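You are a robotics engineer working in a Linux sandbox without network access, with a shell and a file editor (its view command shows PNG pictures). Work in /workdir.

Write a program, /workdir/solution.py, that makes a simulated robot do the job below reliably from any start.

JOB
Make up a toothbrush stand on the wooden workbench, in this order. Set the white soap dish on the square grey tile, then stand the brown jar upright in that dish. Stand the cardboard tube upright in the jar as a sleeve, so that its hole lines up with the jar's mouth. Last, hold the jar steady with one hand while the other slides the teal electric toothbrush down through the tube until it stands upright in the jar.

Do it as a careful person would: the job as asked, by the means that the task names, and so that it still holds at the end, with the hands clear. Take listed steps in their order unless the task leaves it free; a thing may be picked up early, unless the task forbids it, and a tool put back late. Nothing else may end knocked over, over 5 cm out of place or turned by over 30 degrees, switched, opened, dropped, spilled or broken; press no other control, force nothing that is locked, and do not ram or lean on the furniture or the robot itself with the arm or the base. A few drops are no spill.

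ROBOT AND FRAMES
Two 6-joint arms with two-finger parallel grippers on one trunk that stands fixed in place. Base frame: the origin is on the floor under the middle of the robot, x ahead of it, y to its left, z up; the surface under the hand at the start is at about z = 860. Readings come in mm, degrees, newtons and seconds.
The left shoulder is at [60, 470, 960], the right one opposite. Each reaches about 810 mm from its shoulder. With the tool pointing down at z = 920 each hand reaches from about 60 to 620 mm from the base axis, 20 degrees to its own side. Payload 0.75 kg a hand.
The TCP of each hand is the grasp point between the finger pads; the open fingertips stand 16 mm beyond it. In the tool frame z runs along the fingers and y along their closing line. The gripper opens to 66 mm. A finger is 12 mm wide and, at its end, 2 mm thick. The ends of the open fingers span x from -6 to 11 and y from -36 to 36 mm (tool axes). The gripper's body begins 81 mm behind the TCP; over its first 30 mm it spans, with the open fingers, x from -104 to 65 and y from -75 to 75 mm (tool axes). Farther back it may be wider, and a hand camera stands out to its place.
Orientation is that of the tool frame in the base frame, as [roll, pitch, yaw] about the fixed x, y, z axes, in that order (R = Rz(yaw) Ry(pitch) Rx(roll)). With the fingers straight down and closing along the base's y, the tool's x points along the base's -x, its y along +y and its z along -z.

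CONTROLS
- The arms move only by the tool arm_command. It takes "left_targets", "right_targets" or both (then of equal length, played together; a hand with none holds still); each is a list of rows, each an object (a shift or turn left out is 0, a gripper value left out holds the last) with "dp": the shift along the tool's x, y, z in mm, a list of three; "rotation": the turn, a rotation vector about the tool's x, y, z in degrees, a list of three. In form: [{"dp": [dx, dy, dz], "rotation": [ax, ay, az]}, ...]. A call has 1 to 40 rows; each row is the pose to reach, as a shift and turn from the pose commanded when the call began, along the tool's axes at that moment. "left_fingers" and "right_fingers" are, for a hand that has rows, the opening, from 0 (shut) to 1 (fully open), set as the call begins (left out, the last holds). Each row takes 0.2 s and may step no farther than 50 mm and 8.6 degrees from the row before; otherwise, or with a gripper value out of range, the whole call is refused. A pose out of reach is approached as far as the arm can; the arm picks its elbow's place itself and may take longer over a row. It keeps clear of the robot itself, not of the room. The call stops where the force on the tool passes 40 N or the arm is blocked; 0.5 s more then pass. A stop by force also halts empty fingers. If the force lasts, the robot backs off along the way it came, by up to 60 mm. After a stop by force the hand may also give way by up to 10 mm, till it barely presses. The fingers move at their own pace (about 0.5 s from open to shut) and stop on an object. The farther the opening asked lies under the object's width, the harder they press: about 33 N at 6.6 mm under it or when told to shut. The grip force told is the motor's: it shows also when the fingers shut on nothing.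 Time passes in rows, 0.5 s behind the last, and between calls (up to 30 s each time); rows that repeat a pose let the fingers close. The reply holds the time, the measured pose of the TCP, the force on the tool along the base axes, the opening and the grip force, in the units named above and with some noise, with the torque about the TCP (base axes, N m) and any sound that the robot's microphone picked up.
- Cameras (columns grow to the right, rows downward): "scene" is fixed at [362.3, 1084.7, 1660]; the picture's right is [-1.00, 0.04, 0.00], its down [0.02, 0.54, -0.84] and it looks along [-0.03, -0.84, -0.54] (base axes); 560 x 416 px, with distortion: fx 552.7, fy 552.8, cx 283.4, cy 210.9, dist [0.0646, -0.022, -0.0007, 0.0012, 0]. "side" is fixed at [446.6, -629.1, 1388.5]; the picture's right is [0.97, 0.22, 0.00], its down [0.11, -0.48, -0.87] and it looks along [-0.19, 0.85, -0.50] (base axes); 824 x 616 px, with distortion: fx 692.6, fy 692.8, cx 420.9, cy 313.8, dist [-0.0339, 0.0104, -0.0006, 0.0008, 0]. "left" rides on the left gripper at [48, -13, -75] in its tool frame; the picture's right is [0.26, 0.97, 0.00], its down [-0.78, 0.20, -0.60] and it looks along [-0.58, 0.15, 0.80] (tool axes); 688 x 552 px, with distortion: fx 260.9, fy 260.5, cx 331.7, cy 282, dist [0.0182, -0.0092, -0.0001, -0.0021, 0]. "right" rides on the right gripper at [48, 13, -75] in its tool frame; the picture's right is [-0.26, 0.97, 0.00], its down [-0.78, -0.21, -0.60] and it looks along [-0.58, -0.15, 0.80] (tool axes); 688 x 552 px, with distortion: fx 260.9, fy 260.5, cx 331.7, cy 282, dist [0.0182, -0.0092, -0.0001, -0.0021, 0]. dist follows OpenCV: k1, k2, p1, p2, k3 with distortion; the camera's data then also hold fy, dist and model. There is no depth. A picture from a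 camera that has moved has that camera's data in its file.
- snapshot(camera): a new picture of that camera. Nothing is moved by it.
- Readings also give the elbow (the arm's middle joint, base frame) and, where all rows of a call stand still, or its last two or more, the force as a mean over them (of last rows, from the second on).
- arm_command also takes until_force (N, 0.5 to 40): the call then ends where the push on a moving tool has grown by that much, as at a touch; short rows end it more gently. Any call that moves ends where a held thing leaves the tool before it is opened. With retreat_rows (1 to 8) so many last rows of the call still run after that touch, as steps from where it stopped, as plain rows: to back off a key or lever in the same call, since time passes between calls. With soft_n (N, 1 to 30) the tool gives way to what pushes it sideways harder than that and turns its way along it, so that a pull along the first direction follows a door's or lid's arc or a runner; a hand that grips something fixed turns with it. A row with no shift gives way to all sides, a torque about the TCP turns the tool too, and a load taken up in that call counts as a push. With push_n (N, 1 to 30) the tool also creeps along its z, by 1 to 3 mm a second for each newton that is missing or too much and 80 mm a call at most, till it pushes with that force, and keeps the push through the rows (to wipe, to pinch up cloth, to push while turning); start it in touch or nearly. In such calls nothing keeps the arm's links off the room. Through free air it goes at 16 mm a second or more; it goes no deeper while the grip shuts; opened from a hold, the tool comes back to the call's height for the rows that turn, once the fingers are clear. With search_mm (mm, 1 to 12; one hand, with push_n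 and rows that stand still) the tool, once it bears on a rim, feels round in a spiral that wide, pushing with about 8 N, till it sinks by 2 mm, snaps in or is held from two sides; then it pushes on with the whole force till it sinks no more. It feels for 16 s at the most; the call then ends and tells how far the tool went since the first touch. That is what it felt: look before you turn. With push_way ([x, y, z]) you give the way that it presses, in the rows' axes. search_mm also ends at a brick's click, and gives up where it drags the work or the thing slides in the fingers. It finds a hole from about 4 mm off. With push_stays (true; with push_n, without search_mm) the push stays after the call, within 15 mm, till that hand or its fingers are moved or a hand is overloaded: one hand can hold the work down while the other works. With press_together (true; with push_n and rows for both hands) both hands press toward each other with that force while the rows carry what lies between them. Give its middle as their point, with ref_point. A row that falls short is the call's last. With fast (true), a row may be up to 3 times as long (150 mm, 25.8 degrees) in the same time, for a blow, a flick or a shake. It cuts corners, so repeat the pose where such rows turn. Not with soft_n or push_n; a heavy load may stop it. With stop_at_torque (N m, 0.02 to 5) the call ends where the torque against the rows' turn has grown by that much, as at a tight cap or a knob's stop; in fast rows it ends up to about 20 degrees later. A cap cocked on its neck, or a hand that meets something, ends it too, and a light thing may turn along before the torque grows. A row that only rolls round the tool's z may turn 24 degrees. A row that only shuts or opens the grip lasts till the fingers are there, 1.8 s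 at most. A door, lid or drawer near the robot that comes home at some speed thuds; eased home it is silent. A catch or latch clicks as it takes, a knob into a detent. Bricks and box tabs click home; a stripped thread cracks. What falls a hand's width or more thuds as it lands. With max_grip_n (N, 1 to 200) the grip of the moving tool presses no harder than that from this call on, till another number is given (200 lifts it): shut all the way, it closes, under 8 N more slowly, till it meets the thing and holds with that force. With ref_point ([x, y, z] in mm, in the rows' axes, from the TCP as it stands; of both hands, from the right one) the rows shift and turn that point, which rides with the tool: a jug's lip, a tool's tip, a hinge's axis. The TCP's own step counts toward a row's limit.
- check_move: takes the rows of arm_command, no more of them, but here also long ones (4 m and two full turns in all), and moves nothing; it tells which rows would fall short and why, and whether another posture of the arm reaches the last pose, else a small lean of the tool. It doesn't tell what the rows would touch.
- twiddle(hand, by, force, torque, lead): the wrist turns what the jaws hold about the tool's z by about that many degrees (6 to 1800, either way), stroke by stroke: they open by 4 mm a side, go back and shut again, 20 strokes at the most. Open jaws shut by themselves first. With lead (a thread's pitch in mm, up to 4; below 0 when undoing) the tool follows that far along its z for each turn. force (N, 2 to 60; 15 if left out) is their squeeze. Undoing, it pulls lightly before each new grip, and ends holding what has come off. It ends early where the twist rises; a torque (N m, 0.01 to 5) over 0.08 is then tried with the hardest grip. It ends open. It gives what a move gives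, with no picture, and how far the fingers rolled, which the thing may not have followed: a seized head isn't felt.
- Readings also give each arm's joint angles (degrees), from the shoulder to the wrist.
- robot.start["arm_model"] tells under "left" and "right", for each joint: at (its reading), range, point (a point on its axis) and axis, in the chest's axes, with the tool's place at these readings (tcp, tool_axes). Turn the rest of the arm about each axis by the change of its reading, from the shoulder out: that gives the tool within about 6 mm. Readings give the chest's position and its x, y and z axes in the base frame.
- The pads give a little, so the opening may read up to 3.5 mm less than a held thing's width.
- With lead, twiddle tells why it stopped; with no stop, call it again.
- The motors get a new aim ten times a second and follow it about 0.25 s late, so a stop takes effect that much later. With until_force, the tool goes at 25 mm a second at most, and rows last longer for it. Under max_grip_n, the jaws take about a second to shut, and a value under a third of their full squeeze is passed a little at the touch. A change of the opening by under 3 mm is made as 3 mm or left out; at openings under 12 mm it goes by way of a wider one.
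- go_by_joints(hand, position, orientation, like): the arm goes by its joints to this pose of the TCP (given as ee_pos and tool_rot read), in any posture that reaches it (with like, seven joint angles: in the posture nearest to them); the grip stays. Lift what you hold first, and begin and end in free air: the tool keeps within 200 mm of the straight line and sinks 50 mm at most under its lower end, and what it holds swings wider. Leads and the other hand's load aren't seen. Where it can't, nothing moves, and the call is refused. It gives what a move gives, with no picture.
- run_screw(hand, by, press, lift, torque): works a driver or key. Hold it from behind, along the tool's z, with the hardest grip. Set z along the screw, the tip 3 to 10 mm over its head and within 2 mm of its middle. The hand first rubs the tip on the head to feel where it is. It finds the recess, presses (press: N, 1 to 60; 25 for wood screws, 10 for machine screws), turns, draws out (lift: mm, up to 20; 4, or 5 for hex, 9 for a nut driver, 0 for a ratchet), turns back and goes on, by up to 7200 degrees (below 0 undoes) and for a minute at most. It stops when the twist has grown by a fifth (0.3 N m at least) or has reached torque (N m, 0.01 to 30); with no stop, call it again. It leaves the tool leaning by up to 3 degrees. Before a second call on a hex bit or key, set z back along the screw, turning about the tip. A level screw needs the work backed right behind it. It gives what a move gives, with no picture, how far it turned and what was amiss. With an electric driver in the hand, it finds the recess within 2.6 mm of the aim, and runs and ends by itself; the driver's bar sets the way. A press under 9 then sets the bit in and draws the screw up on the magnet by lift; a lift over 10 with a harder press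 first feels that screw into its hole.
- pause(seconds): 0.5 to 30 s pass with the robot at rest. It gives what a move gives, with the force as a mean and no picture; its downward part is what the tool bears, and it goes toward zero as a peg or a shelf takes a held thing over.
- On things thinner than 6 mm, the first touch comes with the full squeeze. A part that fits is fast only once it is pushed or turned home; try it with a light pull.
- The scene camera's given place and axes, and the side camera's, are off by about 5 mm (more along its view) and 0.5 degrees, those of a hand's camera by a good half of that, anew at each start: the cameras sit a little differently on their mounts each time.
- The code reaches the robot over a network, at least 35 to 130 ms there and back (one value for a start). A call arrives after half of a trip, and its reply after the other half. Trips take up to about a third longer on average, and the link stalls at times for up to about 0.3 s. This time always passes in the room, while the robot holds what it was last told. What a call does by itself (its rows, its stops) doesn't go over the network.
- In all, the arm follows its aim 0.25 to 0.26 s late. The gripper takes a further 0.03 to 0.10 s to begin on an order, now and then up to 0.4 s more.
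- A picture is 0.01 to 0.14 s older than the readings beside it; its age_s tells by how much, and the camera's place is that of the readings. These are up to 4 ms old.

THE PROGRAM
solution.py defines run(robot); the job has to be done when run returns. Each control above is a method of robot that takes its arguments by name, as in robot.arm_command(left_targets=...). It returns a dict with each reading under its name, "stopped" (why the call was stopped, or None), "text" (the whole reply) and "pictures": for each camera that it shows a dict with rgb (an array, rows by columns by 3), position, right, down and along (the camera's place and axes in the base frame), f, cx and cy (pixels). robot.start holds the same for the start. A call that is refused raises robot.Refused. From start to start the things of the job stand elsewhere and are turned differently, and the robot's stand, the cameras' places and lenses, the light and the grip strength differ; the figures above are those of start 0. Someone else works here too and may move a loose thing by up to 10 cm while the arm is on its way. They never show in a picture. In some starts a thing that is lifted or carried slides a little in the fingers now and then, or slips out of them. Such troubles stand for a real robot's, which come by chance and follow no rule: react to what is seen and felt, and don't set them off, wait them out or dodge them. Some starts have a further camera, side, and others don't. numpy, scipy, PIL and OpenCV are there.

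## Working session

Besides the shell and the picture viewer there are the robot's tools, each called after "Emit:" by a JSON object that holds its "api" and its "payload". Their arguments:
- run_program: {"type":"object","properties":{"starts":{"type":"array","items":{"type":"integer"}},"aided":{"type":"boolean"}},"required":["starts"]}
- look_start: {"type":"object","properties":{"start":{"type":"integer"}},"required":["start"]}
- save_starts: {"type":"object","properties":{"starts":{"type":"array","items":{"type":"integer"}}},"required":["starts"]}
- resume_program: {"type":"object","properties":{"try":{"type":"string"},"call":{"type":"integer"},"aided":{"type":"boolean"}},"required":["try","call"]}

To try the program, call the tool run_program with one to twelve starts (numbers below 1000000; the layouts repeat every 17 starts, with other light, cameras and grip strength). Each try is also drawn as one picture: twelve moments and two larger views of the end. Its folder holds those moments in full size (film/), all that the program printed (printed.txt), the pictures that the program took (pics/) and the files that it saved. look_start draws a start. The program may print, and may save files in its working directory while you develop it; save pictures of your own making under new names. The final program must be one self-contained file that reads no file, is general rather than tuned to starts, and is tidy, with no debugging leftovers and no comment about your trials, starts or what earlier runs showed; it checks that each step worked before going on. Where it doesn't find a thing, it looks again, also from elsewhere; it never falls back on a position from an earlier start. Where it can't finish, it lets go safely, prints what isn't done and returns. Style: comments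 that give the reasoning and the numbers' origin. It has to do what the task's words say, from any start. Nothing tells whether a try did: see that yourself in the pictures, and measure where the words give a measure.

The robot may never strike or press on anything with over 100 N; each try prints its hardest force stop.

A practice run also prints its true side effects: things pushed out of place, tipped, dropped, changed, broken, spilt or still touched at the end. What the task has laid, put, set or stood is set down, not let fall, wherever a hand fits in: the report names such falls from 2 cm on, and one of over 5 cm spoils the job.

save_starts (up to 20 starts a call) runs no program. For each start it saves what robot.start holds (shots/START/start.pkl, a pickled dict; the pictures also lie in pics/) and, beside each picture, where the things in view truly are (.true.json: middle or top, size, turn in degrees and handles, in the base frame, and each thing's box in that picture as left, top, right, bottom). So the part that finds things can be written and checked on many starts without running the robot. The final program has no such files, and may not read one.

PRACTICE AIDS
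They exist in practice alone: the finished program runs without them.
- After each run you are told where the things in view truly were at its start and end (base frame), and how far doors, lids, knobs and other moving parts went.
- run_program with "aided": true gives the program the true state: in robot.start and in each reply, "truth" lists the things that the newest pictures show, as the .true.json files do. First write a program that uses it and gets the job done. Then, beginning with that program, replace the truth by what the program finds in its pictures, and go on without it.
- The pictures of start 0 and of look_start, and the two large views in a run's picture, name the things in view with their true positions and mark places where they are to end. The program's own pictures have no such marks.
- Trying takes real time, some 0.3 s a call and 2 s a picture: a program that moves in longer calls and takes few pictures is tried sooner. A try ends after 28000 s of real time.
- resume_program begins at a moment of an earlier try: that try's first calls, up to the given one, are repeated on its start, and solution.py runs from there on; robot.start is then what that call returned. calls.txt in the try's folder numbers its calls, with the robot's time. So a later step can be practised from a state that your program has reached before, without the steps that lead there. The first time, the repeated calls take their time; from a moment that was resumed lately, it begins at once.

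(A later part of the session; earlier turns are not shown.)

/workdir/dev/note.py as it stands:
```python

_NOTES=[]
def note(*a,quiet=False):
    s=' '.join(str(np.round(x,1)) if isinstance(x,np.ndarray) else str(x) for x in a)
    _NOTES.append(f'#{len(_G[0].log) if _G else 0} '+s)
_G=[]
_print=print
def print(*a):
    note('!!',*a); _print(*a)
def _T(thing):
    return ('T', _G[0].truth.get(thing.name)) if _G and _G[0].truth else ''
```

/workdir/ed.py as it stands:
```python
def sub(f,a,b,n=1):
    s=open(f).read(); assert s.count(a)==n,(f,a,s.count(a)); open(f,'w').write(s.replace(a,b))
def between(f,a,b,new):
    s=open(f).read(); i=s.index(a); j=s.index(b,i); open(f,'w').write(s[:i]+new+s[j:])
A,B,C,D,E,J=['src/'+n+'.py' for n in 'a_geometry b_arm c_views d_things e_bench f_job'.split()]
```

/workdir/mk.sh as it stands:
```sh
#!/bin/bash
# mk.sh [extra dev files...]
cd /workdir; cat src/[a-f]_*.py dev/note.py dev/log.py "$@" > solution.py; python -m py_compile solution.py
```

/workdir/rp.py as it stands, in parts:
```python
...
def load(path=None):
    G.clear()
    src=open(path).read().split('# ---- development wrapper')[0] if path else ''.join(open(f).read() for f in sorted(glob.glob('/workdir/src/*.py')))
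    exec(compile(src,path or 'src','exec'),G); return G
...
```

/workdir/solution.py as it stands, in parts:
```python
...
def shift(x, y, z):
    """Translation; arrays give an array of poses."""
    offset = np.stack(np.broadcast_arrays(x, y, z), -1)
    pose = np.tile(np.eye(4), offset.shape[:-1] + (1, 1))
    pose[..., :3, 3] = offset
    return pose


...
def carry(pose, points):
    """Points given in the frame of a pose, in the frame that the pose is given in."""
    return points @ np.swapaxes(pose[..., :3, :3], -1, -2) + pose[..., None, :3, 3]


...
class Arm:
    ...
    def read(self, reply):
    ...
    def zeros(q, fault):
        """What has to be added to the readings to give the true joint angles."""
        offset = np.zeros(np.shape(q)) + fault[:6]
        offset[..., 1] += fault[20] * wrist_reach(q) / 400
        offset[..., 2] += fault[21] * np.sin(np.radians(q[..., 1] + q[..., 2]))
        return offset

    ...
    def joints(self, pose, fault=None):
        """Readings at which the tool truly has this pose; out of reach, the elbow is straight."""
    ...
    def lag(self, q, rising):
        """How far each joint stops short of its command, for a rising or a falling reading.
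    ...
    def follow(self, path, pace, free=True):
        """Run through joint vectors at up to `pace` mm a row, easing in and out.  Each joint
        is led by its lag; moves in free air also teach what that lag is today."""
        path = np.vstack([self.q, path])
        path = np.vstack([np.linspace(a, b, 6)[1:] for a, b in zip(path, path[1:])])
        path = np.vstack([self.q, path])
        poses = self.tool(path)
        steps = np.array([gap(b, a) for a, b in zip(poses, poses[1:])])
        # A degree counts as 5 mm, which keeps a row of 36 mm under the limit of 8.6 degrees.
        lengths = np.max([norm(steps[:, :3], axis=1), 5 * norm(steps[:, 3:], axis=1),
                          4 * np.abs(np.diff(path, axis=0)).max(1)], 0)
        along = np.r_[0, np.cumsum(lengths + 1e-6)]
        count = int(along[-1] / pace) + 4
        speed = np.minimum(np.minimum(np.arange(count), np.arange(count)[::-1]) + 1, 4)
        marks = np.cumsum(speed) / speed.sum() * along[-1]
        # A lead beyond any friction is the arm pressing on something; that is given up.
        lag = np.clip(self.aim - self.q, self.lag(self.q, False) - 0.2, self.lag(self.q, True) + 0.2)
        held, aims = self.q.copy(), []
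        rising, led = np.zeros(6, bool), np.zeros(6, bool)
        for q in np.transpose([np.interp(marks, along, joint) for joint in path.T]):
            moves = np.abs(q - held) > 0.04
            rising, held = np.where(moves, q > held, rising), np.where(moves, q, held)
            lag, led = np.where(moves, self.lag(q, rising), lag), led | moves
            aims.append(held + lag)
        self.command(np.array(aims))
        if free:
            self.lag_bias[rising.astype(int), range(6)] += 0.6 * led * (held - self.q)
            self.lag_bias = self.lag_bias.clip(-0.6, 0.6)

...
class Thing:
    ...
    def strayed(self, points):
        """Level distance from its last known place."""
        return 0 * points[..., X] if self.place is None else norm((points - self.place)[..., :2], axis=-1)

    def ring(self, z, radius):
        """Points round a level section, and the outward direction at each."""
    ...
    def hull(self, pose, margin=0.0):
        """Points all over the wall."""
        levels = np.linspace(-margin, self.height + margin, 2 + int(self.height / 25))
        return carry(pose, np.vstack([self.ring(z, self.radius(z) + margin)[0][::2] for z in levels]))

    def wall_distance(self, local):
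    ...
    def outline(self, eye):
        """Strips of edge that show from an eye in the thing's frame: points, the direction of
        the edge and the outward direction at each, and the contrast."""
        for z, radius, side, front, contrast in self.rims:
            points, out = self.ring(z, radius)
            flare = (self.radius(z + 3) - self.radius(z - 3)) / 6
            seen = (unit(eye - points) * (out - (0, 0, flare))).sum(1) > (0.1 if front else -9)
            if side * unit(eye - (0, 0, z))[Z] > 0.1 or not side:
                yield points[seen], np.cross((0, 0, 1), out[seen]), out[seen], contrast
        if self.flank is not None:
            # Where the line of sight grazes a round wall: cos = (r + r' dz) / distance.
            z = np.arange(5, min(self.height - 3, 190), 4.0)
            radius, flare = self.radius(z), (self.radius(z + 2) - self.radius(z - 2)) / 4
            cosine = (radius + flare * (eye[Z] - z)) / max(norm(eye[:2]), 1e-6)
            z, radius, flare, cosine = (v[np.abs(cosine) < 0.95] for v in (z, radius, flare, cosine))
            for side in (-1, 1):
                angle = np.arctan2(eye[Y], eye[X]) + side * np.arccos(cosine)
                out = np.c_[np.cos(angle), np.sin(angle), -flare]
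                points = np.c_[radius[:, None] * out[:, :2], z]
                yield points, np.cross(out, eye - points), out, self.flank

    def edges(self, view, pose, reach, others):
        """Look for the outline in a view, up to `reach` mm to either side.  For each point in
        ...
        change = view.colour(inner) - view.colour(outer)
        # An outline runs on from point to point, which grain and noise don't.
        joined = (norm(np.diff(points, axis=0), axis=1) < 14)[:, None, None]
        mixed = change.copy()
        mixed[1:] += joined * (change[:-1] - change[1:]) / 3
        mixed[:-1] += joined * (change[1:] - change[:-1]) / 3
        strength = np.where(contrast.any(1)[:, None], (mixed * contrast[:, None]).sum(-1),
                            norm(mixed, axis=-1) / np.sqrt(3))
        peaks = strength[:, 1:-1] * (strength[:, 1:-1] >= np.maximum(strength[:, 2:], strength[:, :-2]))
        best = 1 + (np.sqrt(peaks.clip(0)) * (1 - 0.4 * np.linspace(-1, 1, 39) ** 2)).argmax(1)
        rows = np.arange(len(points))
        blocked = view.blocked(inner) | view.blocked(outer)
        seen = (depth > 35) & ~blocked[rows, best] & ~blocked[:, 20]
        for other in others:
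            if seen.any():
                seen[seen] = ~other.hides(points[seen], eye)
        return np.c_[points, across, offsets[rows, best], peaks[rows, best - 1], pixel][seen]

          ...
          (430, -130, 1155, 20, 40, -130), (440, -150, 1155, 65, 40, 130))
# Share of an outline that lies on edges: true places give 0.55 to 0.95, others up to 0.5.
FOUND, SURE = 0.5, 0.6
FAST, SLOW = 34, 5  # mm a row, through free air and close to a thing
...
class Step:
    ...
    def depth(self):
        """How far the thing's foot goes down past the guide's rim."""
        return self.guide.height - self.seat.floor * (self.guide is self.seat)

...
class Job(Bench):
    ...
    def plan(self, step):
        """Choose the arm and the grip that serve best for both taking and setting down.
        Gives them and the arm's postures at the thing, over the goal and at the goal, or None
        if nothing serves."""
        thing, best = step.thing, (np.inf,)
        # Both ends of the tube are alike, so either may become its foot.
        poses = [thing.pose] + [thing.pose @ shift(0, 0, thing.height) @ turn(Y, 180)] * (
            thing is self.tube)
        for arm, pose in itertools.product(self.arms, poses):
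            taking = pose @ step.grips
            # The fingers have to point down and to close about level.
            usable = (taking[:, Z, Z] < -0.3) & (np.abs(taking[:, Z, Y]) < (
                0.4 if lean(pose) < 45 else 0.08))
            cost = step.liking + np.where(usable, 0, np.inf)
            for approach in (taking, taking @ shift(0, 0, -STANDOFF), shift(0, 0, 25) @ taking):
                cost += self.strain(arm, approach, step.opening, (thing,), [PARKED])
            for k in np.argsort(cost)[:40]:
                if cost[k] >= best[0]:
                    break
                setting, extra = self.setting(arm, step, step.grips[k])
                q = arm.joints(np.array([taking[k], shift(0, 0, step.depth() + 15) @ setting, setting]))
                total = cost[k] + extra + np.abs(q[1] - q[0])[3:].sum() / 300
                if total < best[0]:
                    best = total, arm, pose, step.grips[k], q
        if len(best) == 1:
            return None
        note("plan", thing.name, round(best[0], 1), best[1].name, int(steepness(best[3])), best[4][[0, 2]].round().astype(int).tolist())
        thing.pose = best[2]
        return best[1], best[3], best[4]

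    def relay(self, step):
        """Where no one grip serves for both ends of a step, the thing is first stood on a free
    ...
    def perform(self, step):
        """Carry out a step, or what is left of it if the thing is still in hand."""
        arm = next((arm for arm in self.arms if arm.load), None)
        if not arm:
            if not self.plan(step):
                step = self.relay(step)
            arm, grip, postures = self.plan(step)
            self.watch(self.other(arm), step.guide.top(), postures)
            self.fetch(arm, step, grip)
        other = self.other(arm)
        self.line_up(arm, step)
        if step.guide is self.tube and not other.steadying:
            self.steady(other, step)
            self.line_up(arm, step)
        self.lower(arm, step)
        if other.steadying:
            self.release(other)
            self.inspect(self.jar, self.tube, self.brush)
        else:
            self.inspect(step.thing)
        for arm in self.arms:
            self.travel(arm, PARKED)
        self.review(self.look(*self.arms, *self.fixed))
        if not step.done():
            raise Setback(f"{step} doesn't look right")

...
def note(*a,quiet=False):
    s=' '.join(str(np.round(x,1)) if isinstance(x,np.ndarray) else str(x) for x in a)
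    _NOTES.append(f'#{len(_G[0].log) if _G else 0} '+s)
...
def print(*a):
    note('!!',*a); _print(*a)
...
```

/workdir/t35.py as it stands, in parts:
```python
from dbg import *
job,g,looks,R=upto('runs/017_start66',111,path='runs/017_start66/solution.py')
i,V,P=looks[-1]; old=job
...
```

```bash
cd /workdir && cat > e1.py <<'EOF'
from ed import *
sub(B,'''        lag = np.clip(self.aim - self.q, self.lag(self.q, False) - 0.2, self.lag(self.q, True) + 0.2)
''','''        lag = np.clip(self.aim - self.q,
                      self.lag(self.q, False) - 0.2, self.lag(self.q, True) + 0.2)
''')
sub(D,'''        return 0 * points[..., X] if self.place is None else norm((points - self.place)[..., :2], axis=-1)
''','''        if self.place is None:
            return np.zeros(points.shape[:-1])
        return norm((points - self.place)[..., :2], axis=-1)
''')
sub(D,'''        return carry(pose, np.vstack([self.ring(z, self.radius(z) + margin)[0][::2] for z in levels]))
''','''        rings = [self.ring(z, self.radius(z) + margin)[0][::2] for z in levels]
        return carry(pose, np.vstack(rings))
''')
sub(D,'''            z, radius, flare, cosine = (v[np.abs(cosine) < 0.95] for v in (z, radius, flare, cosine))
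''','''            grazed = np.abs(cosine) < 0.95
            z, radius, flare, cosine = z[grazed], radius[grazed], flare[grazed], cosine[grazed]
''')
sub(D,'''        peaks = strength[:, 1:-1] * (strength[:, 1:-1] >= np.maximum(strength[:, 2:], strength[:, :-2]))
        best = 1 + (np.sqrt(peaks.clip(0)) * (1 - 0.4 * np.linspace(-1, 1, 39) ** 2)).argmax(1)
''','''        peaks = strength[:, 1:-1]
        peaks = peaks * (peaks >= np.maximum(strength[:, 2:], strength[:, :-2]))
        # Of several edges, a near one is preferred unless a far one is much stronger.
        best = 1 + (np.sqrt(peaks.clip(0)) * (1 - 0.4 * np.linspace(-1, 1, 39) ** 2)).argmax(1)
''')
sub(J,'''                q = arm.joints(np.array([taking[k], shift(0, 0, step.depth() + 15) @ setting, setting]))
''','''                hover = shift(0, 0, step.depth() + 15) @ setting
                q = arm.joints(np.array([taking[k], hover, setting]))
                # Other things being equal, the wrist should turn little while it carries.
''')
sub(J,'''            if not self.plan(step):
                step = self.relay(step)
            arm, grip, postures = self.plan(step)
''','''            plan = self.plan(step)
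            if not plan:
                step = self.relay(step)
                plan = self.plan(step)
            arm, grip, postures = plan
''')
sub(E,'''# Share of an outline that lies on edges: true places give 0.55 to 0.95, others up to 0.5.
''','''# Share of an outline that has to lie on edges.  Grain and shadows alone can cover nearly half.
''')
EOF
python e1.py && cat > final.sh <<'EOF'
#!/bin/bash
cd /workdir; cat src/[a-f]_*.py | grep -v 'note(' > solution.py; python -m py_compile solution.py; wc -l solution.py; md5sum solution.py; awk 'length>100' solution.py; grep -n '_T\b\|truth\|open(' solution.py
EOF
chmod +x final.sh && ./final.sh && cat > unused.py <<'EOF'
import ast,collections,re
s=open('solution.py').read(); t=ast.parse(s)
words=collections.Counter(re.findall(r'[A-Za-z_]\w*',re.sub(r'#.*','',s)))
for n in ast.walk(t):
    if isinstance(n,(ast.FunctionDef,ast.ClassDef)) and words[n.name]<2: print('unused def',n.name)
    if isinstance(n,ast.FunctionDef):
        st={x.id for x in ast.walk(n) if isinstance(x,ast.Name) and isinstance(x.ctx,ast.Store)}|{a.arg for a in n.args.args}
        ld={x.id for x in ast.walk(n) if isinstance(x,ast.Name) and isinstance(x.ctx,ast.Load)}
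        if st-ld-{'_','self'}: print(n.name,st-ld)
sa={x.attr for x in ast.walk(t) if isinstance(x,ast.Attribute) and isinstance(x.ctx,ast.Store)}
la={x.attr for x in ast.walk(t) if isinstance(x,ast.Attribute) and isinstance(x.ctx,ast.Load)}
print('attrs',sa-la)
for n in t.body:
    if isinstance(n,ast.Assign):
        for x in ast.walk(n):
            if isinstance(x,ast.Name) and isinstance(x.ctx,ast.Store) and words[x.id]<2: print('const',x.id)
EOF
python unused.py
```

```text
1496 solution.py
362f2ac1714dba1f68cafb719573a663  solution.py
python3.13: can't open file '/workdir/unused.py': [Errno 2] No such file or directory
```

```bash
cd /workdir; echo 'true' >> final.sh; cat > unused.py <<'EOF'
import ast,collections,re
s=open('solution.py').read(); t=ast.parse(s)
words=collections.Counter(re.findall(r'[A-Za-z_]\w*',re.sub(r'#.*','',s)))
for n in ast.walk(t):
    if isinstance(n,(ast.FunctionDef,ast.ClassDef)) and words[n.name]<2: print('unused def',n.name)
    if isinstance(n,ast.FunctionDef):
        st={x.id for x in ast.walk(n) if isinstance(x,ast.Name) and isinstance(x.ctx,ast.Store)}|{a.arg for a in n.args.args}
        ld={x.id for x in ast.walk(n) if isinstance(x,ast.Name) and isinstance(x.ctx,ast.Load)}
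        if st-ld-{'_','self'}: print(n.name,st-ld)
sa={x.attr for x in ast.walk(t) if isinstance(x,ast.Attribute) and isinstance(x.ctx,ast.Store)}
la={x.attr for x in ast.walk(t) if isinstance(x,ast.Attribute) and isinstance(x.ctx,ast.Load)}
print('attrs',sa-la)
for n in t.body:
    if isinstance(n,ast.Assign):
        for x in ast.walk(n):
            if isinstance(x,ast.Name) and isinstance(x.ctx,ast.Store) and words[x.id]<2: print('const',x.id)
EOF
python unused.py; grep -n -i 'start\b' solution.py | grep '#\|"""' | cut -c1-140
```

```text
unused def run
unused def __str__
attrs set()
228:        """Rows count from the commanded pose, which is unknown at the start and after a stop.
1280:            # of its outline.  A likelier start is given up only for a clearly better fit.
```

Emit:
{"api": "run_program", "payload": {"starts": [1700,1701,1702,1703,1704,1705]}}

```text
start 1700: the program ran to its end; ended at 433 s after 270 calls; force stops 0; side effects: none; picture: runs/019_start1700/film.png
truly, at the start (base frame, mm): soap dish middle [337.0, -115.0, 871.0], turned 115.0 degrees; spare floor tile middle [432.0, 163.0, 864.0], turned 61.0 degrees; refill jar middle [370.0, 4.0, 897.0], turned 7.0 degrees; cardboard roll core middle [375.0, 320.0, 880.0], turned 90.0 degrees; electric toothbrush middle [455.0, 355.0, 971.0], turned 161.0 degrees; soap blank middle [537.0, -25.0, 869.0], turned -126.0 degrees; soap blank middle [562.0, -135.0, 869.0], turned -103.0 degrees; soap end middle [571.0, 200.0, 865.0], turned -114.0 degrees; soap blank middle [547.0, -220.0, 869.0], turned -62.0 degrees; soap end middle [582.0, 80.0, 865.0], turned -69.0 degrees; soap end middle [580.0, 140.0, 865.0], turned -64.0 degrees; scaled tap aerator middle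 [580.0, 350.0, 867.0], turned -90.0 degrees; travel soap case lid middle [526.0, -330.0, 891.0], turned to -0.0 degrees (shut 0.0, open 100.0); travel soap case middle [527.0, -330.0, 874.0], turned -90.0 degrees
truly, at the end (base frame, mm): soap dish middle [434.0, 165.0, 879.0], turned 161.0 degrees; spare floor tile middle [432.0, 163.0, 864.0], turned 61.0 degrees; refill jar middle [435.0, 164.0, 909.0], turned 29.0 degrees; cardboard roll core middle [437.0, 162.0, 921.0], turned -25.0 degrees; electric toothbrush middle [437.0, 162.0, 987.0], turned 112.0 degrees; jaw of peg one middle [295.0, -485.0, 865.0], turned to -0.0 degrees (shut 0.0, open 16.0); spring clothes peg middle [301.0, -491.0, 865.0], turned -103.0 degrees; jaw of peg four middle [334.0, -486.0, 865.0], turned to -0.0 degrees (shut 0.0, open 16.0); spring clothes peg middle [341.0, -491.0, 865.0], turned -99.0 degrees; jaw of peg two middle [294.0, -586.0, 865.0], turned to -0.0 degrees (shut 0.0, open 16.0); spring clothes peg middle [301.0, -591.0, 865.0], turned -98.0 degrees; jaw of peg five middle [334.0, -586.0, 865.0], turned to -0.0 degrees (shut 0.0, open 16.0); spring clothes peg middle [341.0, -591.0, 865.0], turned -98.0 degrees; jaw of peg three middle [294.0, -686.0, 865.0], turned to -0.0 degrees (shut 0.0, open 16.0); spring clothes peg middle [301.0, -690.0, 865.0], turned -90.0 degrees; travel soap case lid middle [526.0, -330.0, 891.0], turned to -0.0 degrees (shut 0.0, open 100.0)
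truly, parts that move: travel soap case lid turns from 0 (shut) to 100 (open) degrees: -0 at the start, -0 to -0 on the way, -0 at the end; jaw of peg one turns from 0 (shut) to 16 (open) degrees: -0 at the start, -0 to -0 on the way, -0 at the end; jaw of peg four turns from 0 (shut) to 16 (open) degrees: -0 at the start, -0 to -0 on the way, -0 at the end; jaw of peg two turns from 0 (shut) to 16 (open) degrees: -0 at the start, -0 to -0 on the way, -0 at the end; jaw of peg five turns from 0 (shut) to 16 (open) degrees: -0 at the start, -0 to -0 on the way, -0 at the end; jaw of peg three turns from 0 (shut) to 16 (open) degrees: -0 at the start, -0 to -0 on the way, -0 at the end; jaw of peg six turns from 0 (shut) to 16 (open) degrees: -0 at the start, -0 to -0 on the way, -0 at the end; soap press lever turns from 0 (shut) to 62 (open) degrees: -0 at the start, -0 to -0 on the way, -0 at the end
The toothbrush stand is made up.

start 1701: the program ran to its end; ended at 399 s after 269 calls; force stops 0; side effects: none; picture: runs/019_start1701/film.png
truly, at the start (base frame, mm): soap dish middle [295.0, -144.0, 871.0], turned 93.0 degrees; spare floor tile middle [359.0, 98.0, 864.0], turned 112.0 degrees; refill jar middle [438.0, -160.0, 897.0], turned 115.0 degrees; cardboard roll core middle [375.0, 270.0, 880.0], turned 90.0 degrees; electric toothbrush middle [463.0, 334.0, 971.0], turned -165.0 degrees; soap blank middle [537.0, -75.0, 869.0], turned -126.0 degrees; soap end middle [571.0, 150.0, 865.0], turned -114.0 degrees; soap blank middle [562.0, -185.0, 869.0], turned -103.0 degrees; soap end middle [580.0, 90.0, 865.0], turned -64.0 degrees; soap blank middle [547.0, -270.0, 869.0], turned -62.0 degrees; soap end middle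 [582.0, 30.0, 865.0], turned -69.0 degrees; travel soap case lid middle [525.0, -380.0, 891.0], turned to -0.0 degrees (shut 0.0, open 100.0); scaled tap aerator middle [580.0, 300.0, 867.0], turned -90.0 degrees; travel soap case middle [527.0, -380.0, 874.0], turned -90.0 degrees
truly, at the end (base frame, mm): soap dish middle [359.0, 99.0, 879.0], turned 120.0 degrees; spare floor tile middle [359.0, 98.0, 864.0], turned 112.0 degrees; refill jar middle [358.0, 101.0, 909.0], turned 150.0 degrees; cardboard roll core middle [359.0, 101.0, 921.0], turned -105.0 degrees; electric toothbrush middle [359.0, 98.0, 987.0], turned 145.0 degrees; jaw of peg one middle [294.0, -535.0, 865.0], turned to -0.0 degrees (shut 0.0, open 16.0); spring clothes peg middle [301.0, -541.0, 865.0], turned -103.0 degrees; jaw of peg four middle [334.0, -536.0, 865.0], turned to -0.0 degrees (shut 0.0, open 16.0); spring clothes peg middle [341.0, -541.0, 865.0], turned -99.0 degrees; jaw of peg two middle [294.0, -636.0, 865.0], turned to -0.0 degrees (shut 0.0, open 16.0); spring clothes peg middle [301.0, -641.0, 865.0], turned -98.0 degrees; jaw of peg five middle [334.0, -636.0, 865.0], turned to -0.0 degrees (shut 0.0, open 16.0); spring clothes peg middle [341.0, -641.0, 865.0], turned -98.0 degrees; travel soap case lid middle [525.0, -380.0, 891.0], turned to -0.0 degrees (shut 0.0, open 100.0); travel soap case middle [527.0, -380.0, 874.0], turned -90.0 degrees; scaled shower rose middle [557.0, 480.0, 871.0], turned -90.0 degrees
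truly, parts that move: travel soap case lid turns from 0 (shut) to 100 (open) degrees: -0 at the start, -0 to -0 on the way, -0 at the end; jaw of peg one turns from 0 (shut) to 16 (open) degrees: -0 at the start, -0 to -0 on the way, -0 at the end; jaw of peg four turns from 0 (shut) to 16 (open) degrees: -0 at the start, -0 to -0 on the way, -0 at the end; jaw of peg two turns from 0 (shut) to 16 (open) degrees: -0 at the start, -0 to -0 on the way, -0 at the end; jaw of peg five turns from 0 (shut) to 16 (open) degrees: -0 at the start, -0 to -0 on the way, -0 at the end; soap press lever turns from 0 (shut) to 62 (open) degrees: -0 at the start, -0 to -0 on the way, -0 at the end; soap press die slides from 0 (shut) to 28 (open) mm: 0 at the start, 0 to 0 on the way, 0 at the end; soap press tray slides from 0 (shut) to 85 (open) mm: 0 at the start, 0 to 0 on the way, 0 at the end
The toothbrush stand is made up.

start 1702: the program ran to its end; ended at 402 s after 260 calls; force stops 0; side effects: none; picture: runs/019_start1702/film.png
truly, at the start (base frame, mm): soap dish middle [270.0, -57.0, 871.0], turned 98.0 degrees; spare floor tile middle [301.0, 162.0, 864.0], turned 180.0 degrees; refill jar middle [434.0, -23.0, 897.0], turned -70.0 degrees; cardboard roll core middle [375.0, 320.0, 880.0], turned 90.0 degrees; electric toothbrush middle [497.0, 443.0, 971.0], turned -75.0 degrees; jaw of peg one middle [294.0, -485.0, 865.0], turned to -0.0 degrees (shut 0.0, open 16.0); spring clothes peg middle [301.0, -491.0, 865.0], turned -103.0 degrees; jaw of peg four middle [334.0, -486.0, 865.0], turned to -0.0 degrees (shut 0.0, open 16.0); spring clothes peg middle [341.0, -491.0, 865.0], turned -99.0 degrees; jaw of peg two middle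 [294.0, -586.0, 865.0], turned to -0.0 degrees (shut 0.0, open 16.0); spring clothes peg middle [301.0, -591.0, 865.0], turned -98.0 degrees; jaw of peg five middle [334.0, -586.0, 865.0], turned to -0.0 degrees (shut 0.0, open 16.0); spring clothes peg middle [341.0, -591.0, 865.0], turned -98.0 degrees; spring clothes peg middle [301.0, -691.0, 865.0], turned -90.0 degrees; jaw of peg three middle [293.0, -686.0, 865.0], turned to -0.0 degrees (shut 0.0, open 16.0); jaw of peg six middle [333.0, -687.0, 865.0], turned to -0.0 degrees (shut 0.0, open 16.0)
truly, at the end (base frame, mm): soap dish middle [302.0, 163.0, 879.0], turned 111.0 degrees; spare floor tile middle [301.0, 162.0, 864.0], turned 180.0 degrees; refill jar middle [302.0, 162.0, 909.0], turned -64.0 degrees; cardboard roll core middle [304.0, 163.0, 921.0], turned -95.0 degrees; electric toothbrush middle [304.0, 160.0, 987.0], turned -143.0 degrees; jaw of peg one middle [294.0, -485.0, 865.0], turned to -0.0 degrees (shut 0.0, open 16.0); spring clothes peg middle [301.0, -491.0, 865.0], turned -103.0 degrees; jaw of peg four middle [334.0, -486.0, 865.0], turned to -0.0 degrees (shut 0.0, open 16.0); spring clothes peg middle [341.0, -491.0, 865.0], turned -99.0 degrees; jaw of peg two middle [294.0, -586.0, 865.0], turned to -0.0 degrees (shut 0.0, open 16.0); spring clothes peg middle [301.0, -591.0, 865.0], turned -98.0 degrees; jaw of peg five middle [334.0, -586.0, 865.0], turned to -0.0 degrees (shut 0.0, open 16.0); spring clothes peg middle [341.0, -591.0, 865.0], turned -98.0 degrees; jaw of peg three middle [293.0, -686.0, 865.0], turned to -0.0 degrees (shut 0.0, open 16.0); spring clothes peg middle [301.0, -691.0, 865.0], turned -90.0 degrees; travel soap case lid middle [525.0,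 -330.0, 891.0], turned to -0.0 degrees (shut 0.0, open 100.0)
truly, parts that move: jaw of peg one turns from 0 (shut) to 16 (open) degrees: -0 at the start, -0 to -0 on the way, -0 at the end; jaw of peg four turns from 0 (shut) to 16 (open) degrees: -0 at the start, -0 to -0 on the way, -0 at the end; jaw of peg two turns from 0 (shut) to 16 (open) degrees: -0 at the start, -0 to -0 on the way, -0 at the end; jaw of peg five turns from 0 (shut) to 16 (open) degrees: -0 at the start, -0 to -0 on the way, -0 at the end; jaw of peg three turns from 0 (shut) to 16 (open) degrees: -0 at the start, -0 to -0 on the way, -0 at the end; jaw of peg six turns from 0 (shut) to 16 (open) degrees: -0 at the start, -0 to -0 on the way, -0 at the end; travel soap case lid turns from 0 (shut) to 100 (open) degrees: -0 at the start, -0 to -0 on the way, -0 at the end; soap press lever turns from 0 (shut) to 62 (open) degrees: -0 at the start, -0 to -0 on the way, -0 at the end
The toothbrush stand is made up.

start 1703: the program ran to its end; ended at 448 s after 303 calls; force stops 0; side effects: none; picture: runs/019_start1703/film.png
truly, at the start (base frame, mm): soap dish middle [320.0, -92.0, 871.0], turned -88.0 degrees; spare floor tile middle [316.0, 115.0, 864.0], turned -61.0 degrees; refill jar middle [434.0, -81.0, 897.0], turned 151.0 degrees; cardboard roll core middle [375.0, 270.0, 880.0], turned 90.0 degrees; electric toothbrush middle [486.0, 255.0, 971.0], turned -114.0 degrees; soap blank middle [537.0, -75.0, 869.0], turned -126.0 degrees; soap blank middle [562.0, -185.0, 869.0], turned -103.0 degrees; soap end middle [571.0, 150.0, 865.0], turned -114.0 degrees; soap blank middle [547.0, -270.0, 869.0], turned -62.0 degrees; soap end middle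 [580.0, 90.0, 865.0], turned -64.0 degrees; soap end middle [582.0, 30.0, 865.0], turned -69.0 degrees; scaled tap aerator middle [580.0, 300.0, 867.0], turned -90.0 degrees; travel soap case lid middle [526.0, -380.0, 891.0], turned to -0.0 degrees (shut 0.0, open 100.0)
truly, at the end (base frame, mm): soap dish middle [316.0, 117.0, 879.0], turned -60.0 degrees; spare floor tile middle [316.0, 115.0, 864.0], turned -61.0 degrees; refill jar middle [317.0, 117.0, 909.0], turned 177.0 degrees; cardboard roll core middle [320.0, 115.0, 921.0], turned -107.0 degrees; electric toothbrush middle [323.0, 114.0, 987.0], turned -144.0 degrees; jaw of peg one middle [295.0, -535.0, 865.0], turned to -0.0 degrees (shut 0.0, open 16.0); spring clothes peg middle [301.0, -541.0, 865.0], turned -103.0 degrees; jaw of peg four middle [334.0, -536.0, 865.0], turned to -0.0 degrees (shut 0.0, open 16.0); spring clothes peg middle [341.0, -541.0, 865.0], turned -99.0 degrees; jaw of peg two middle [294.0, -636.0, 865.0], turned to -0.0 degrees (shut 0.0, open 16.0); spring clothes peg middle [301.0, -641.0, 865.0], turned -98.0 degrees; jaw of peg five middle [334.0, -636.0, 865.0], turned to -0.0 degrees (shut 0.0, open 16.0); spring clothes peg middle [341.0, -641.0, 865.0], turned -98.0 degrees; travel soap case lid middle [526.0, -380.0, 891.0], turned to -0.0 degrees (shut 0.0, open 100.0); travel soap case middle [527.0, -380.0, 874.0], turned -90.0 degrees; scaled shower rose middle [557.0, 480.0, 871.0], turned -90.0 degrees
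truly, parts that move: travel soap case lid turns from 0 (shut) to 100 (open) degrees: -0 at the start, -0 to -0 on the way, -0 at the end; jaw of peg one turns from 0 (shut) to 16 (open) degrees: -0 at the start, -0 to -0 on the way, -0 at the end; jaw of peg four turns from 0 (shut) to 16 (open) degrees: -0 at the start, -0 to -0 on the way, -0 at the end; jaw of peg two turns from 0 (shut) to 16 (open) degrees: -0 at the start, -0 to -0 on the way, -0 at the end; jaw of peg five turns from 0 (shut) to 16 (open) degrees: -0 at the start, -0 to -0 on the way, -0 at the end; soap press lever turns from 0 (shut) to 62 (open) degrees: -0 at the start, -0 to -0 on the way, -0 at the end; soap press die slides from 0 (shut) to 28 (open) mm: 0 at the start, 0 to 0 on the way, 0 at the end; soap press tray slides from 0 (shut) to 85 (open) mm: 0 at the start, 0 to 0 on the way, 0 at the end
Setback: the right arm stopped in row 8 (right hand): the held thing left the tool; the commanded pose is now the
The toothbrush stand is made up.

start 1704: the program ran to its end; ended at 419 s after 274 calls; force stops 0; side effects: none; picture: runs/019_start1704/film.png
truly, at the start (base frame, mm): soap dish middle [299.0, -56.0, 871.0], turned -173.0 degrees; spare floor tile middle [355.0, 124.0, 864.0], turned -3.0 degrees; refill jar middle [446.0, -140.0, 897.0], turned -156.0 degrees; cardboard roll core middle [375.0, 270.0, 880.0], turned 90.0 degrees; electric toothbrush middle [489.0, 283.0, 971.0], turned -36.0 degrees; soap blank middle [537.0, -75.0, 869.0], turned -126.0 degrees; soap blank middle [562.0, -185.0, 869.0], turned -103.0 degrees; soap blank middle [547.0, -270.0, 869.0], turned -62.0 degrees; soap end middle [582.0, 30.0, 865.0], turned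 -69.0 degrees; soap end middle [571.0, 150.0, 865.0], turned -114.0 degrees; soap end middle [580.0, 90.0, 865.0], turned -64.0 degrees; travel soap case lid middle [526.0, -380.0, 891.0], turned to -0.0 degrees (shut 0.0, open 100.0)
truly, at the end (base frame, mm): soap dish middle [354.0, 124.0, 879.0], turned -159.0 degrees; spare floor tile middle [355.0, 124.0, 864.0], turned -3.0 degrees; refill jar middle [355.0, 125.0, 909.0], turned -144.0 degrees; cardboard roll core middle [358.0, 126.0, 921.0], turned -101.0 degrees; electric toothbrush middle [359.0, 123.0, 987.0], turned -78.0 degrees; jaw of peg one middle [295.0, -535.0, 865.0], turned to -0.0 degrees (shut 0.0, open 16.0); spring clothes peg middle [301.0, -541.0, 865.0], turned -103.0 degrees; jaw of peg four middle [334.0, -536.0, 865.0], turned to -0.0 degrees (shut 0.0, open 16.0); spring clothes peg middle [341.0, -541.0, 865.0], turned -99.0 degrees; jaw of peg two middle [294.0, -636.0, 865.0], turned to -0.0 degrees (shut 0.0, open 16.0); spring clothes peg middle [301.0, -641.0, 865.0], turned -98.0 degrees; jaw of peg five middle [334.0, -636.0, 865.0], turned to -0.0 degrees (shut 0.0, open 16.0); spring clothes peg middle [341.0, -641.0, 865.0], turned -98.0 degrees; travel soap case lid middle [526.0, -380.0, 891.0], turned to -0.0 degrees (shut 0.0, open 100.0); travel soap case middle [527.0, -380.0, 874.0], turned -90.0 degrees; scaled shower rose middle [557.0, 480.0, 871.0], turned -90.0 degrees
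truly, parts that move: travel soap case lid turns from 0 (shut) to 100 (open) degrees: -0 at the start, -0 to -0 on the way, -0 at the end; jaw of peg one turns from 0 (shut) to 16 (open) degrees: -0 at the start, -0 to -0 on the way, -0 at the end; jaw of peg four turns from 0 (shut) to 16 (open) degrees: -0 at the start, -0 to -0 on the way, -0 at the end; jaw of peg two turns from 0 (shut) to 16 (open) degrees: -0 at the start, -0 to -0 on the way, -0 at the end; jaw of peg five turns from 0 (shut) to 16 (open) degrees: -0 at the start, -0 to -0 on the way, -0 at the end; soap press lever turns from 0 (shut) to 62 (open) degrees: -0 at the start, -0 to -0 on the way, -0 at the end; soap press die slides from 0 (shut) to 28 (open) mm: 0 at the start, 0 to 0 on the way, 0 at the end; soap press tray slides from 0 (shut) to 85 (open) mm: 0 at the start, 0 to 0 on the way, 0 at the end
The toothbrush stand is made up.

start 1705: the program ran to its end; ended at 406 s after 274 calls; force stops 0; side effects: none; picture: runs/019_start1705/film.png
truly, at the start (base frame, mm): soap dish middle [303.0, -107.0, 871.0], turned -33.0 degrees; spare floor tile middle [402.0, 142.0, 864.0], turned 169.0 degrees; refill jar middle [443.0, -53.0, 897.0], turned 17.0 degrees; cardboard roll core middle [375.0, 270.0, 880.0], turned 90.0 degrees; electric toothbrush middle [470.0, 290.0, 971.0], turned -40.0 degrees; soap blank middle [537.0, -75.0, 869.0], turned -126.0 degrees; soap end middle [571.0, 150.0, 865.0], turned -114.0 degrees; soap end middle [580.0, 90.0, 865.0], turned -64.0 degrees; scaled tap aerator middle [580.0, 300.0, 867.0], turned -90.0 degrees; soap blank middle [562.0, -185.0, 869.0], turned -103.0 degrees; soap end middle [582.0, 30.0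, 865.0], turned -69.0 degrees; tap aerator middle [589.0, 340.0, 867.0], turned -90.0 degrees; soap blank middle [547.0, -270.0, 869.0], turned -62.0 degrees; tap aerator middle [579.0, 380.0, 867.0], turned -90.0 degrees
truly, at the end (base frame, mm): soap dish middle [402.0, 142.0, 879.0], turned 10.0 degrees; spare floor tile middle [402.0, 142.0, 864.0], turned 169.0 degrees; refill jar middle [398.0, 141.0, 909.0], turned 50.0 degrees; cardboard roll core middle [399.0, 141.0, 921.0], turned -85.0 degrees; electric toothbrush middle [400.0, 140.0, 987.0], turned -70.0 degrees; jaw of peg one middle [295.0, -535.0, 865.0], turned to -0.0 degrees (shut 0.0, open 16.0); spring clothes peg middle [301.0, -541.0, 865.0], turned -103.0 degrees; jaw of peg four middle [334.0, -536.0, 865.0], turned to -0.0 degrees (shut 0.0, open 16.0); spring clothes peg middle [341.0, -541.0, 865.0], turned -99.0 degrees; jaw of peg two middle [294.0, -636.0, 865.0], turned to -0.0 degrees (shut 0.0, open 16.0); spring clothes peg middle [301.0, -641.0, 865.0], turned -98.0 degrees; jaw of peg five middle [334.0, -636.0, 865.0], turned to -0.0 degrees (shut 0.0, open 16.0); spring clothes peg middle [341.0, -641.0, 865.0], turned -98.0 degrees; travel soap case lid middle [526.0, -380.0, 891.0], turned to -0.0 degrees (shut 0.0, open 100.0); travel soap case middle [527.0, -380.0, 874.0], turned -90.0 degrees; scaled shower rose middle [557.0, 480.0, 871.0], turned -90.0 degrees
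truly, parts that move: jaw of peg one turns from 0 (shut) to 16 (open) degrees: -0 at the start, -0 to -0 on the way, -0 at the end; jaw of peg four turns from 0 (shut) to 16 (open) degrees: -0 at the start, -0 to -0 on the way, -0 at the end; jaw of peg two turns from 0 (shut) to 16 (open) degrees: -0 at the start, -0 to -0 on the way, -0 at the end; jaw of peg five turns from 0 (shut) to 16 (open) degrees: -0 at the start, -0 to -0 on the way, -0 at the end; travel soap case lid turns from 0 (shut) to 100 (open) degrees: -0 at the start, -0 to -0 on the way, -0 at the end; soap press lever turns from 0 (shut) to 62 (open) degrees: -0 at the start, -0 to -0 on the way, -0 at the end; soap press die slides from 0 (shut) to 28 (open) mm: 0 at the start, 0 to 0 on the way, 0 at the end; soap press tray slides from 0 (shut) to 85 (open) mm: 0 at the start, 0 to 0 on the way, 0 at the end
The toothbrush stand is made up.
```

View /workdir/runs/019_start1703/film.png

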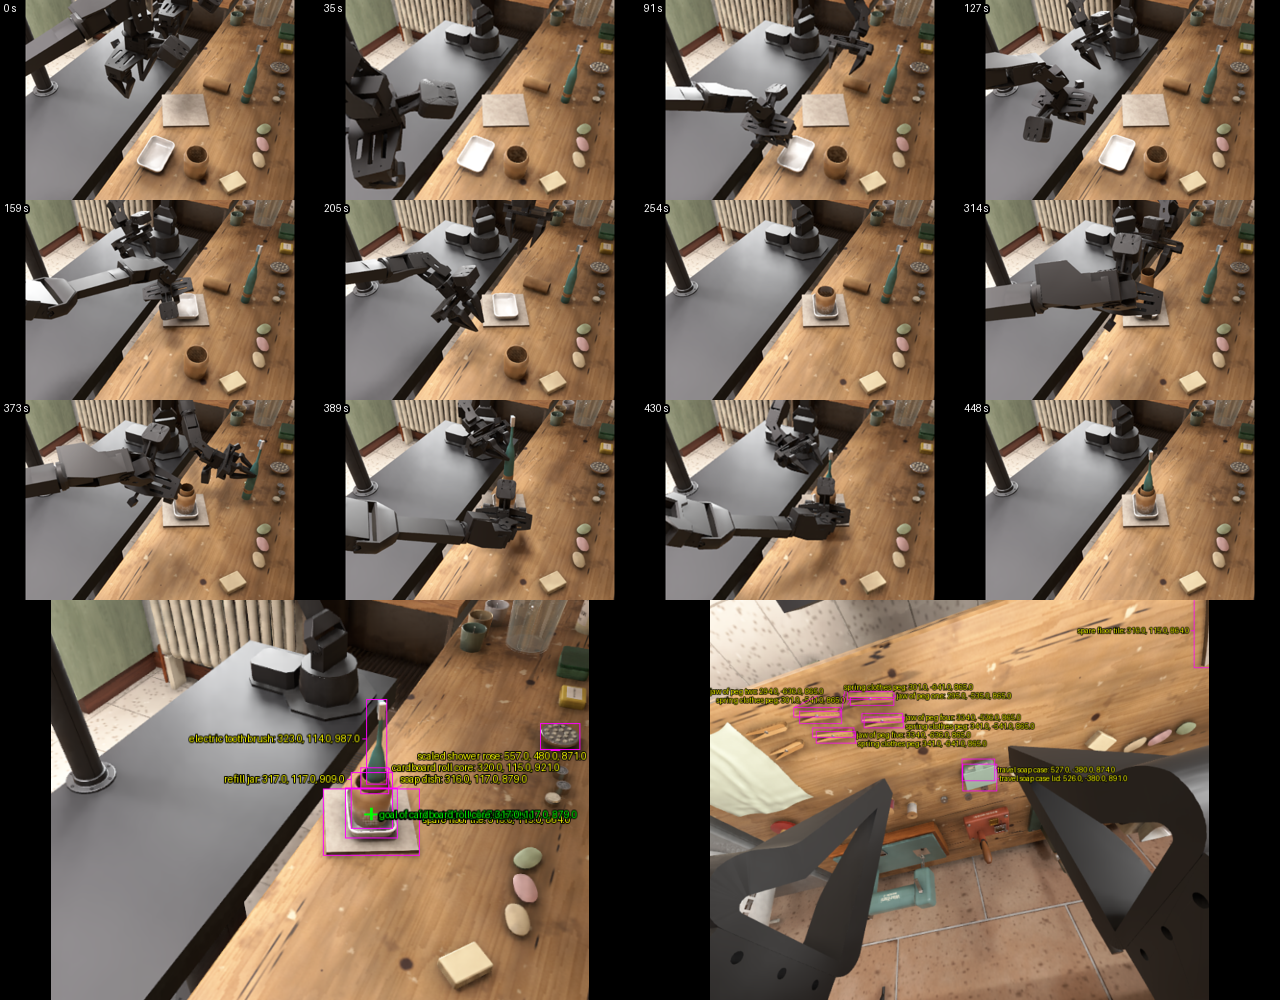

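```bash
cd /workdir; ls runs/019_start1703 runs/019_start1703/film; grep -n 'left the tool' runs/019_start1703/calls.txt | cut -c1-300; head -5 runs/019_start1703/calls.txt | cut -c1-250
```

```text
runs/019_start1703:
calls.txt
film
film.png
pics
printed.txt
solution.py

runs/019_start1703/film:
00_0s.png
01_35s.png
02_91s.png
03_127s.png
04_159s.png
05_205s.png
06_254s.png
07_314s.png
08_373s.png
09_389s.png
10_430s.png
11_448s.png
1 0.1 s snapshot
2 0.1 s snapshot
3 1.0 s go_by_joints
4 4.2 s arm_command
5 5.0 s go_by_joints
```

```bash
cd /workdir; cat > bias.py <<'EOF'
import pickle,glob,sys,re,numpy as np
np.set_printoptions(suppress=True,precision=1,linewidth=200)
N=dict(tile='spare floor tile',dish='soap dish',jar='refill jar',tube='cardboard roll core',brush='electric toothbrush')
rows={}
for d in sorted(sum([glob.glob(p) for p in sys.argv[1:]],[])):
    log=pickle.load(open(d+'/log.pkl','rb')); notes=open(d+'/notes.txt').read().split('\n')
    T=[];cur={}
    for n,k,r in log:
        for t in r.get('truth',[]):
            for a,b in N.items():
                if t['name']==b: cur[a]=np.array(t['centre']+[t['tilt']],float)
        T.append(dict(cur))
    for thing,guide,arm in (('jar','dish','right'),('tube','jar','left'),('brush','tube','left')):
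        idx=[(int(l.split()[0][1:]),l) for l in notes if l]
        down=[i for i,l in idx if ' down '+thing in l]
        if not down: continue
        last=down[-1]
        miss=[(i,l) for i,l in idx if ' miss ' in l and i<last][-1]
        st=[(i,l) for i,l in idx if ' stands '+thing in l and i>last]
        if not st: continue
        h=T[miss[0]-1]; e=T[st[0][0]-1]
        mid=[i for i,l in idx if ' load '+thing in l and miss[0]<i<last]
        m=T[mid[-1]-1] if mid else h
        est=np.array(re.findall(r'\[(.*?)\]',miss[1])[0].split(),float)
        gest=np.array(re.findall(r'\[(.*?)\]',miss[1])[1].split(),float)
        lest=np.array(re.findall(r'\[(.*?)\]',[l for i,l in idx if ' load '+thing in l and i<=miss[0]][-1])[1].split(),float)
        dl=np.array(re.findall(r'\[(.*?)\]',[l for i,l in idx if i==last and ' down' in l][-1])[0].split(),float)
        rows.setdefault(thing,[]).append(np.r_[est,(gest-h[guide][:3])[:2],(lest-h[thing][:3])[:2],(h[thing]-h[guide])[:2],(m[thing]-m[guide])[:2],dl,(e[thing]-e[guide])[:2],(T[-1][thing]-T[-1][guide])[:2]])
print('       est.miss  guide err  load err   true hover  true mid   last down gap  after release  end')
for k,v in rows.items():
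    v=np.array(v); print(k,len(v)); print(' mean',v.mean(0)); print(' std ',v.std(0)); print(' max ',np.abs(v).max(0))
EOF
python bias.py 'runs/01[5-8]*'
```

```text
       est.miss  guide err  load err   true hover  true mid   last down gap  after release  end
jar 17
 mean [-0.3  0.  -0.3  0.7 -0.7  0.6  0.2  0.2  0.2  0.2  0.1 -0.   1.6  0.3 -0.1  1.4 -0.2]
 std  [1.  0.8 3.  1.7 3.1 1.6 0.9 0.8 0.9 0.8 0.6 0.7 1.5 1.1 0.9 3.8 1.9]
 max  [ 2.   1.4  7.   3.7  7.3  3.5  2.   2.   2.   2.   1.   1.8  5.8  2.   2.  15.   6. ]
tube 16
 mean [ 0.5 -0.4 -0.3  0.6 -0.2  0.5  0.1 -0.4 -0.2  0.2  0.2 -0.5  0.9  0.2 -0.1  0.2  0.1]
 std  [0.8 1.  3.  1.6 3.  1.4 0.7 0.9 0.7 0.9 0.5 0.7 1.  0.9 1.2 1.3 1.7]
 max  [1.8 1.9 6.9 4.  6.8 3.2 1.  2.  2.  2.  1.  1.9 2.3 2.  3.  3.  3. ]
brush 13
 mean [-0.3 -0.8 -0.3  0.2 -0.4 -0.  -0.2  0.2  0.2  0.2  0.  -1.   1.4  0.7 -0.5  0.7 -0.5]
 std  [1.  1.3 3.1 1.4 3.1 1.4 0.8 0.9 1.  0.9 0.6 0.7 0.7 1.1 1.3 1.1 1.3]
 max  [2.3 2.3 7.9 3.1 7.5 2.3 2.  2.  2.  2.  1.6 2.2 3.2 2.  2.  2.  2. ]
```

```bash
cd /workdir; cp solution.py final_v1.py; ./mk.sh; wc -l solution.py
```

```text
1549 solution.py
```

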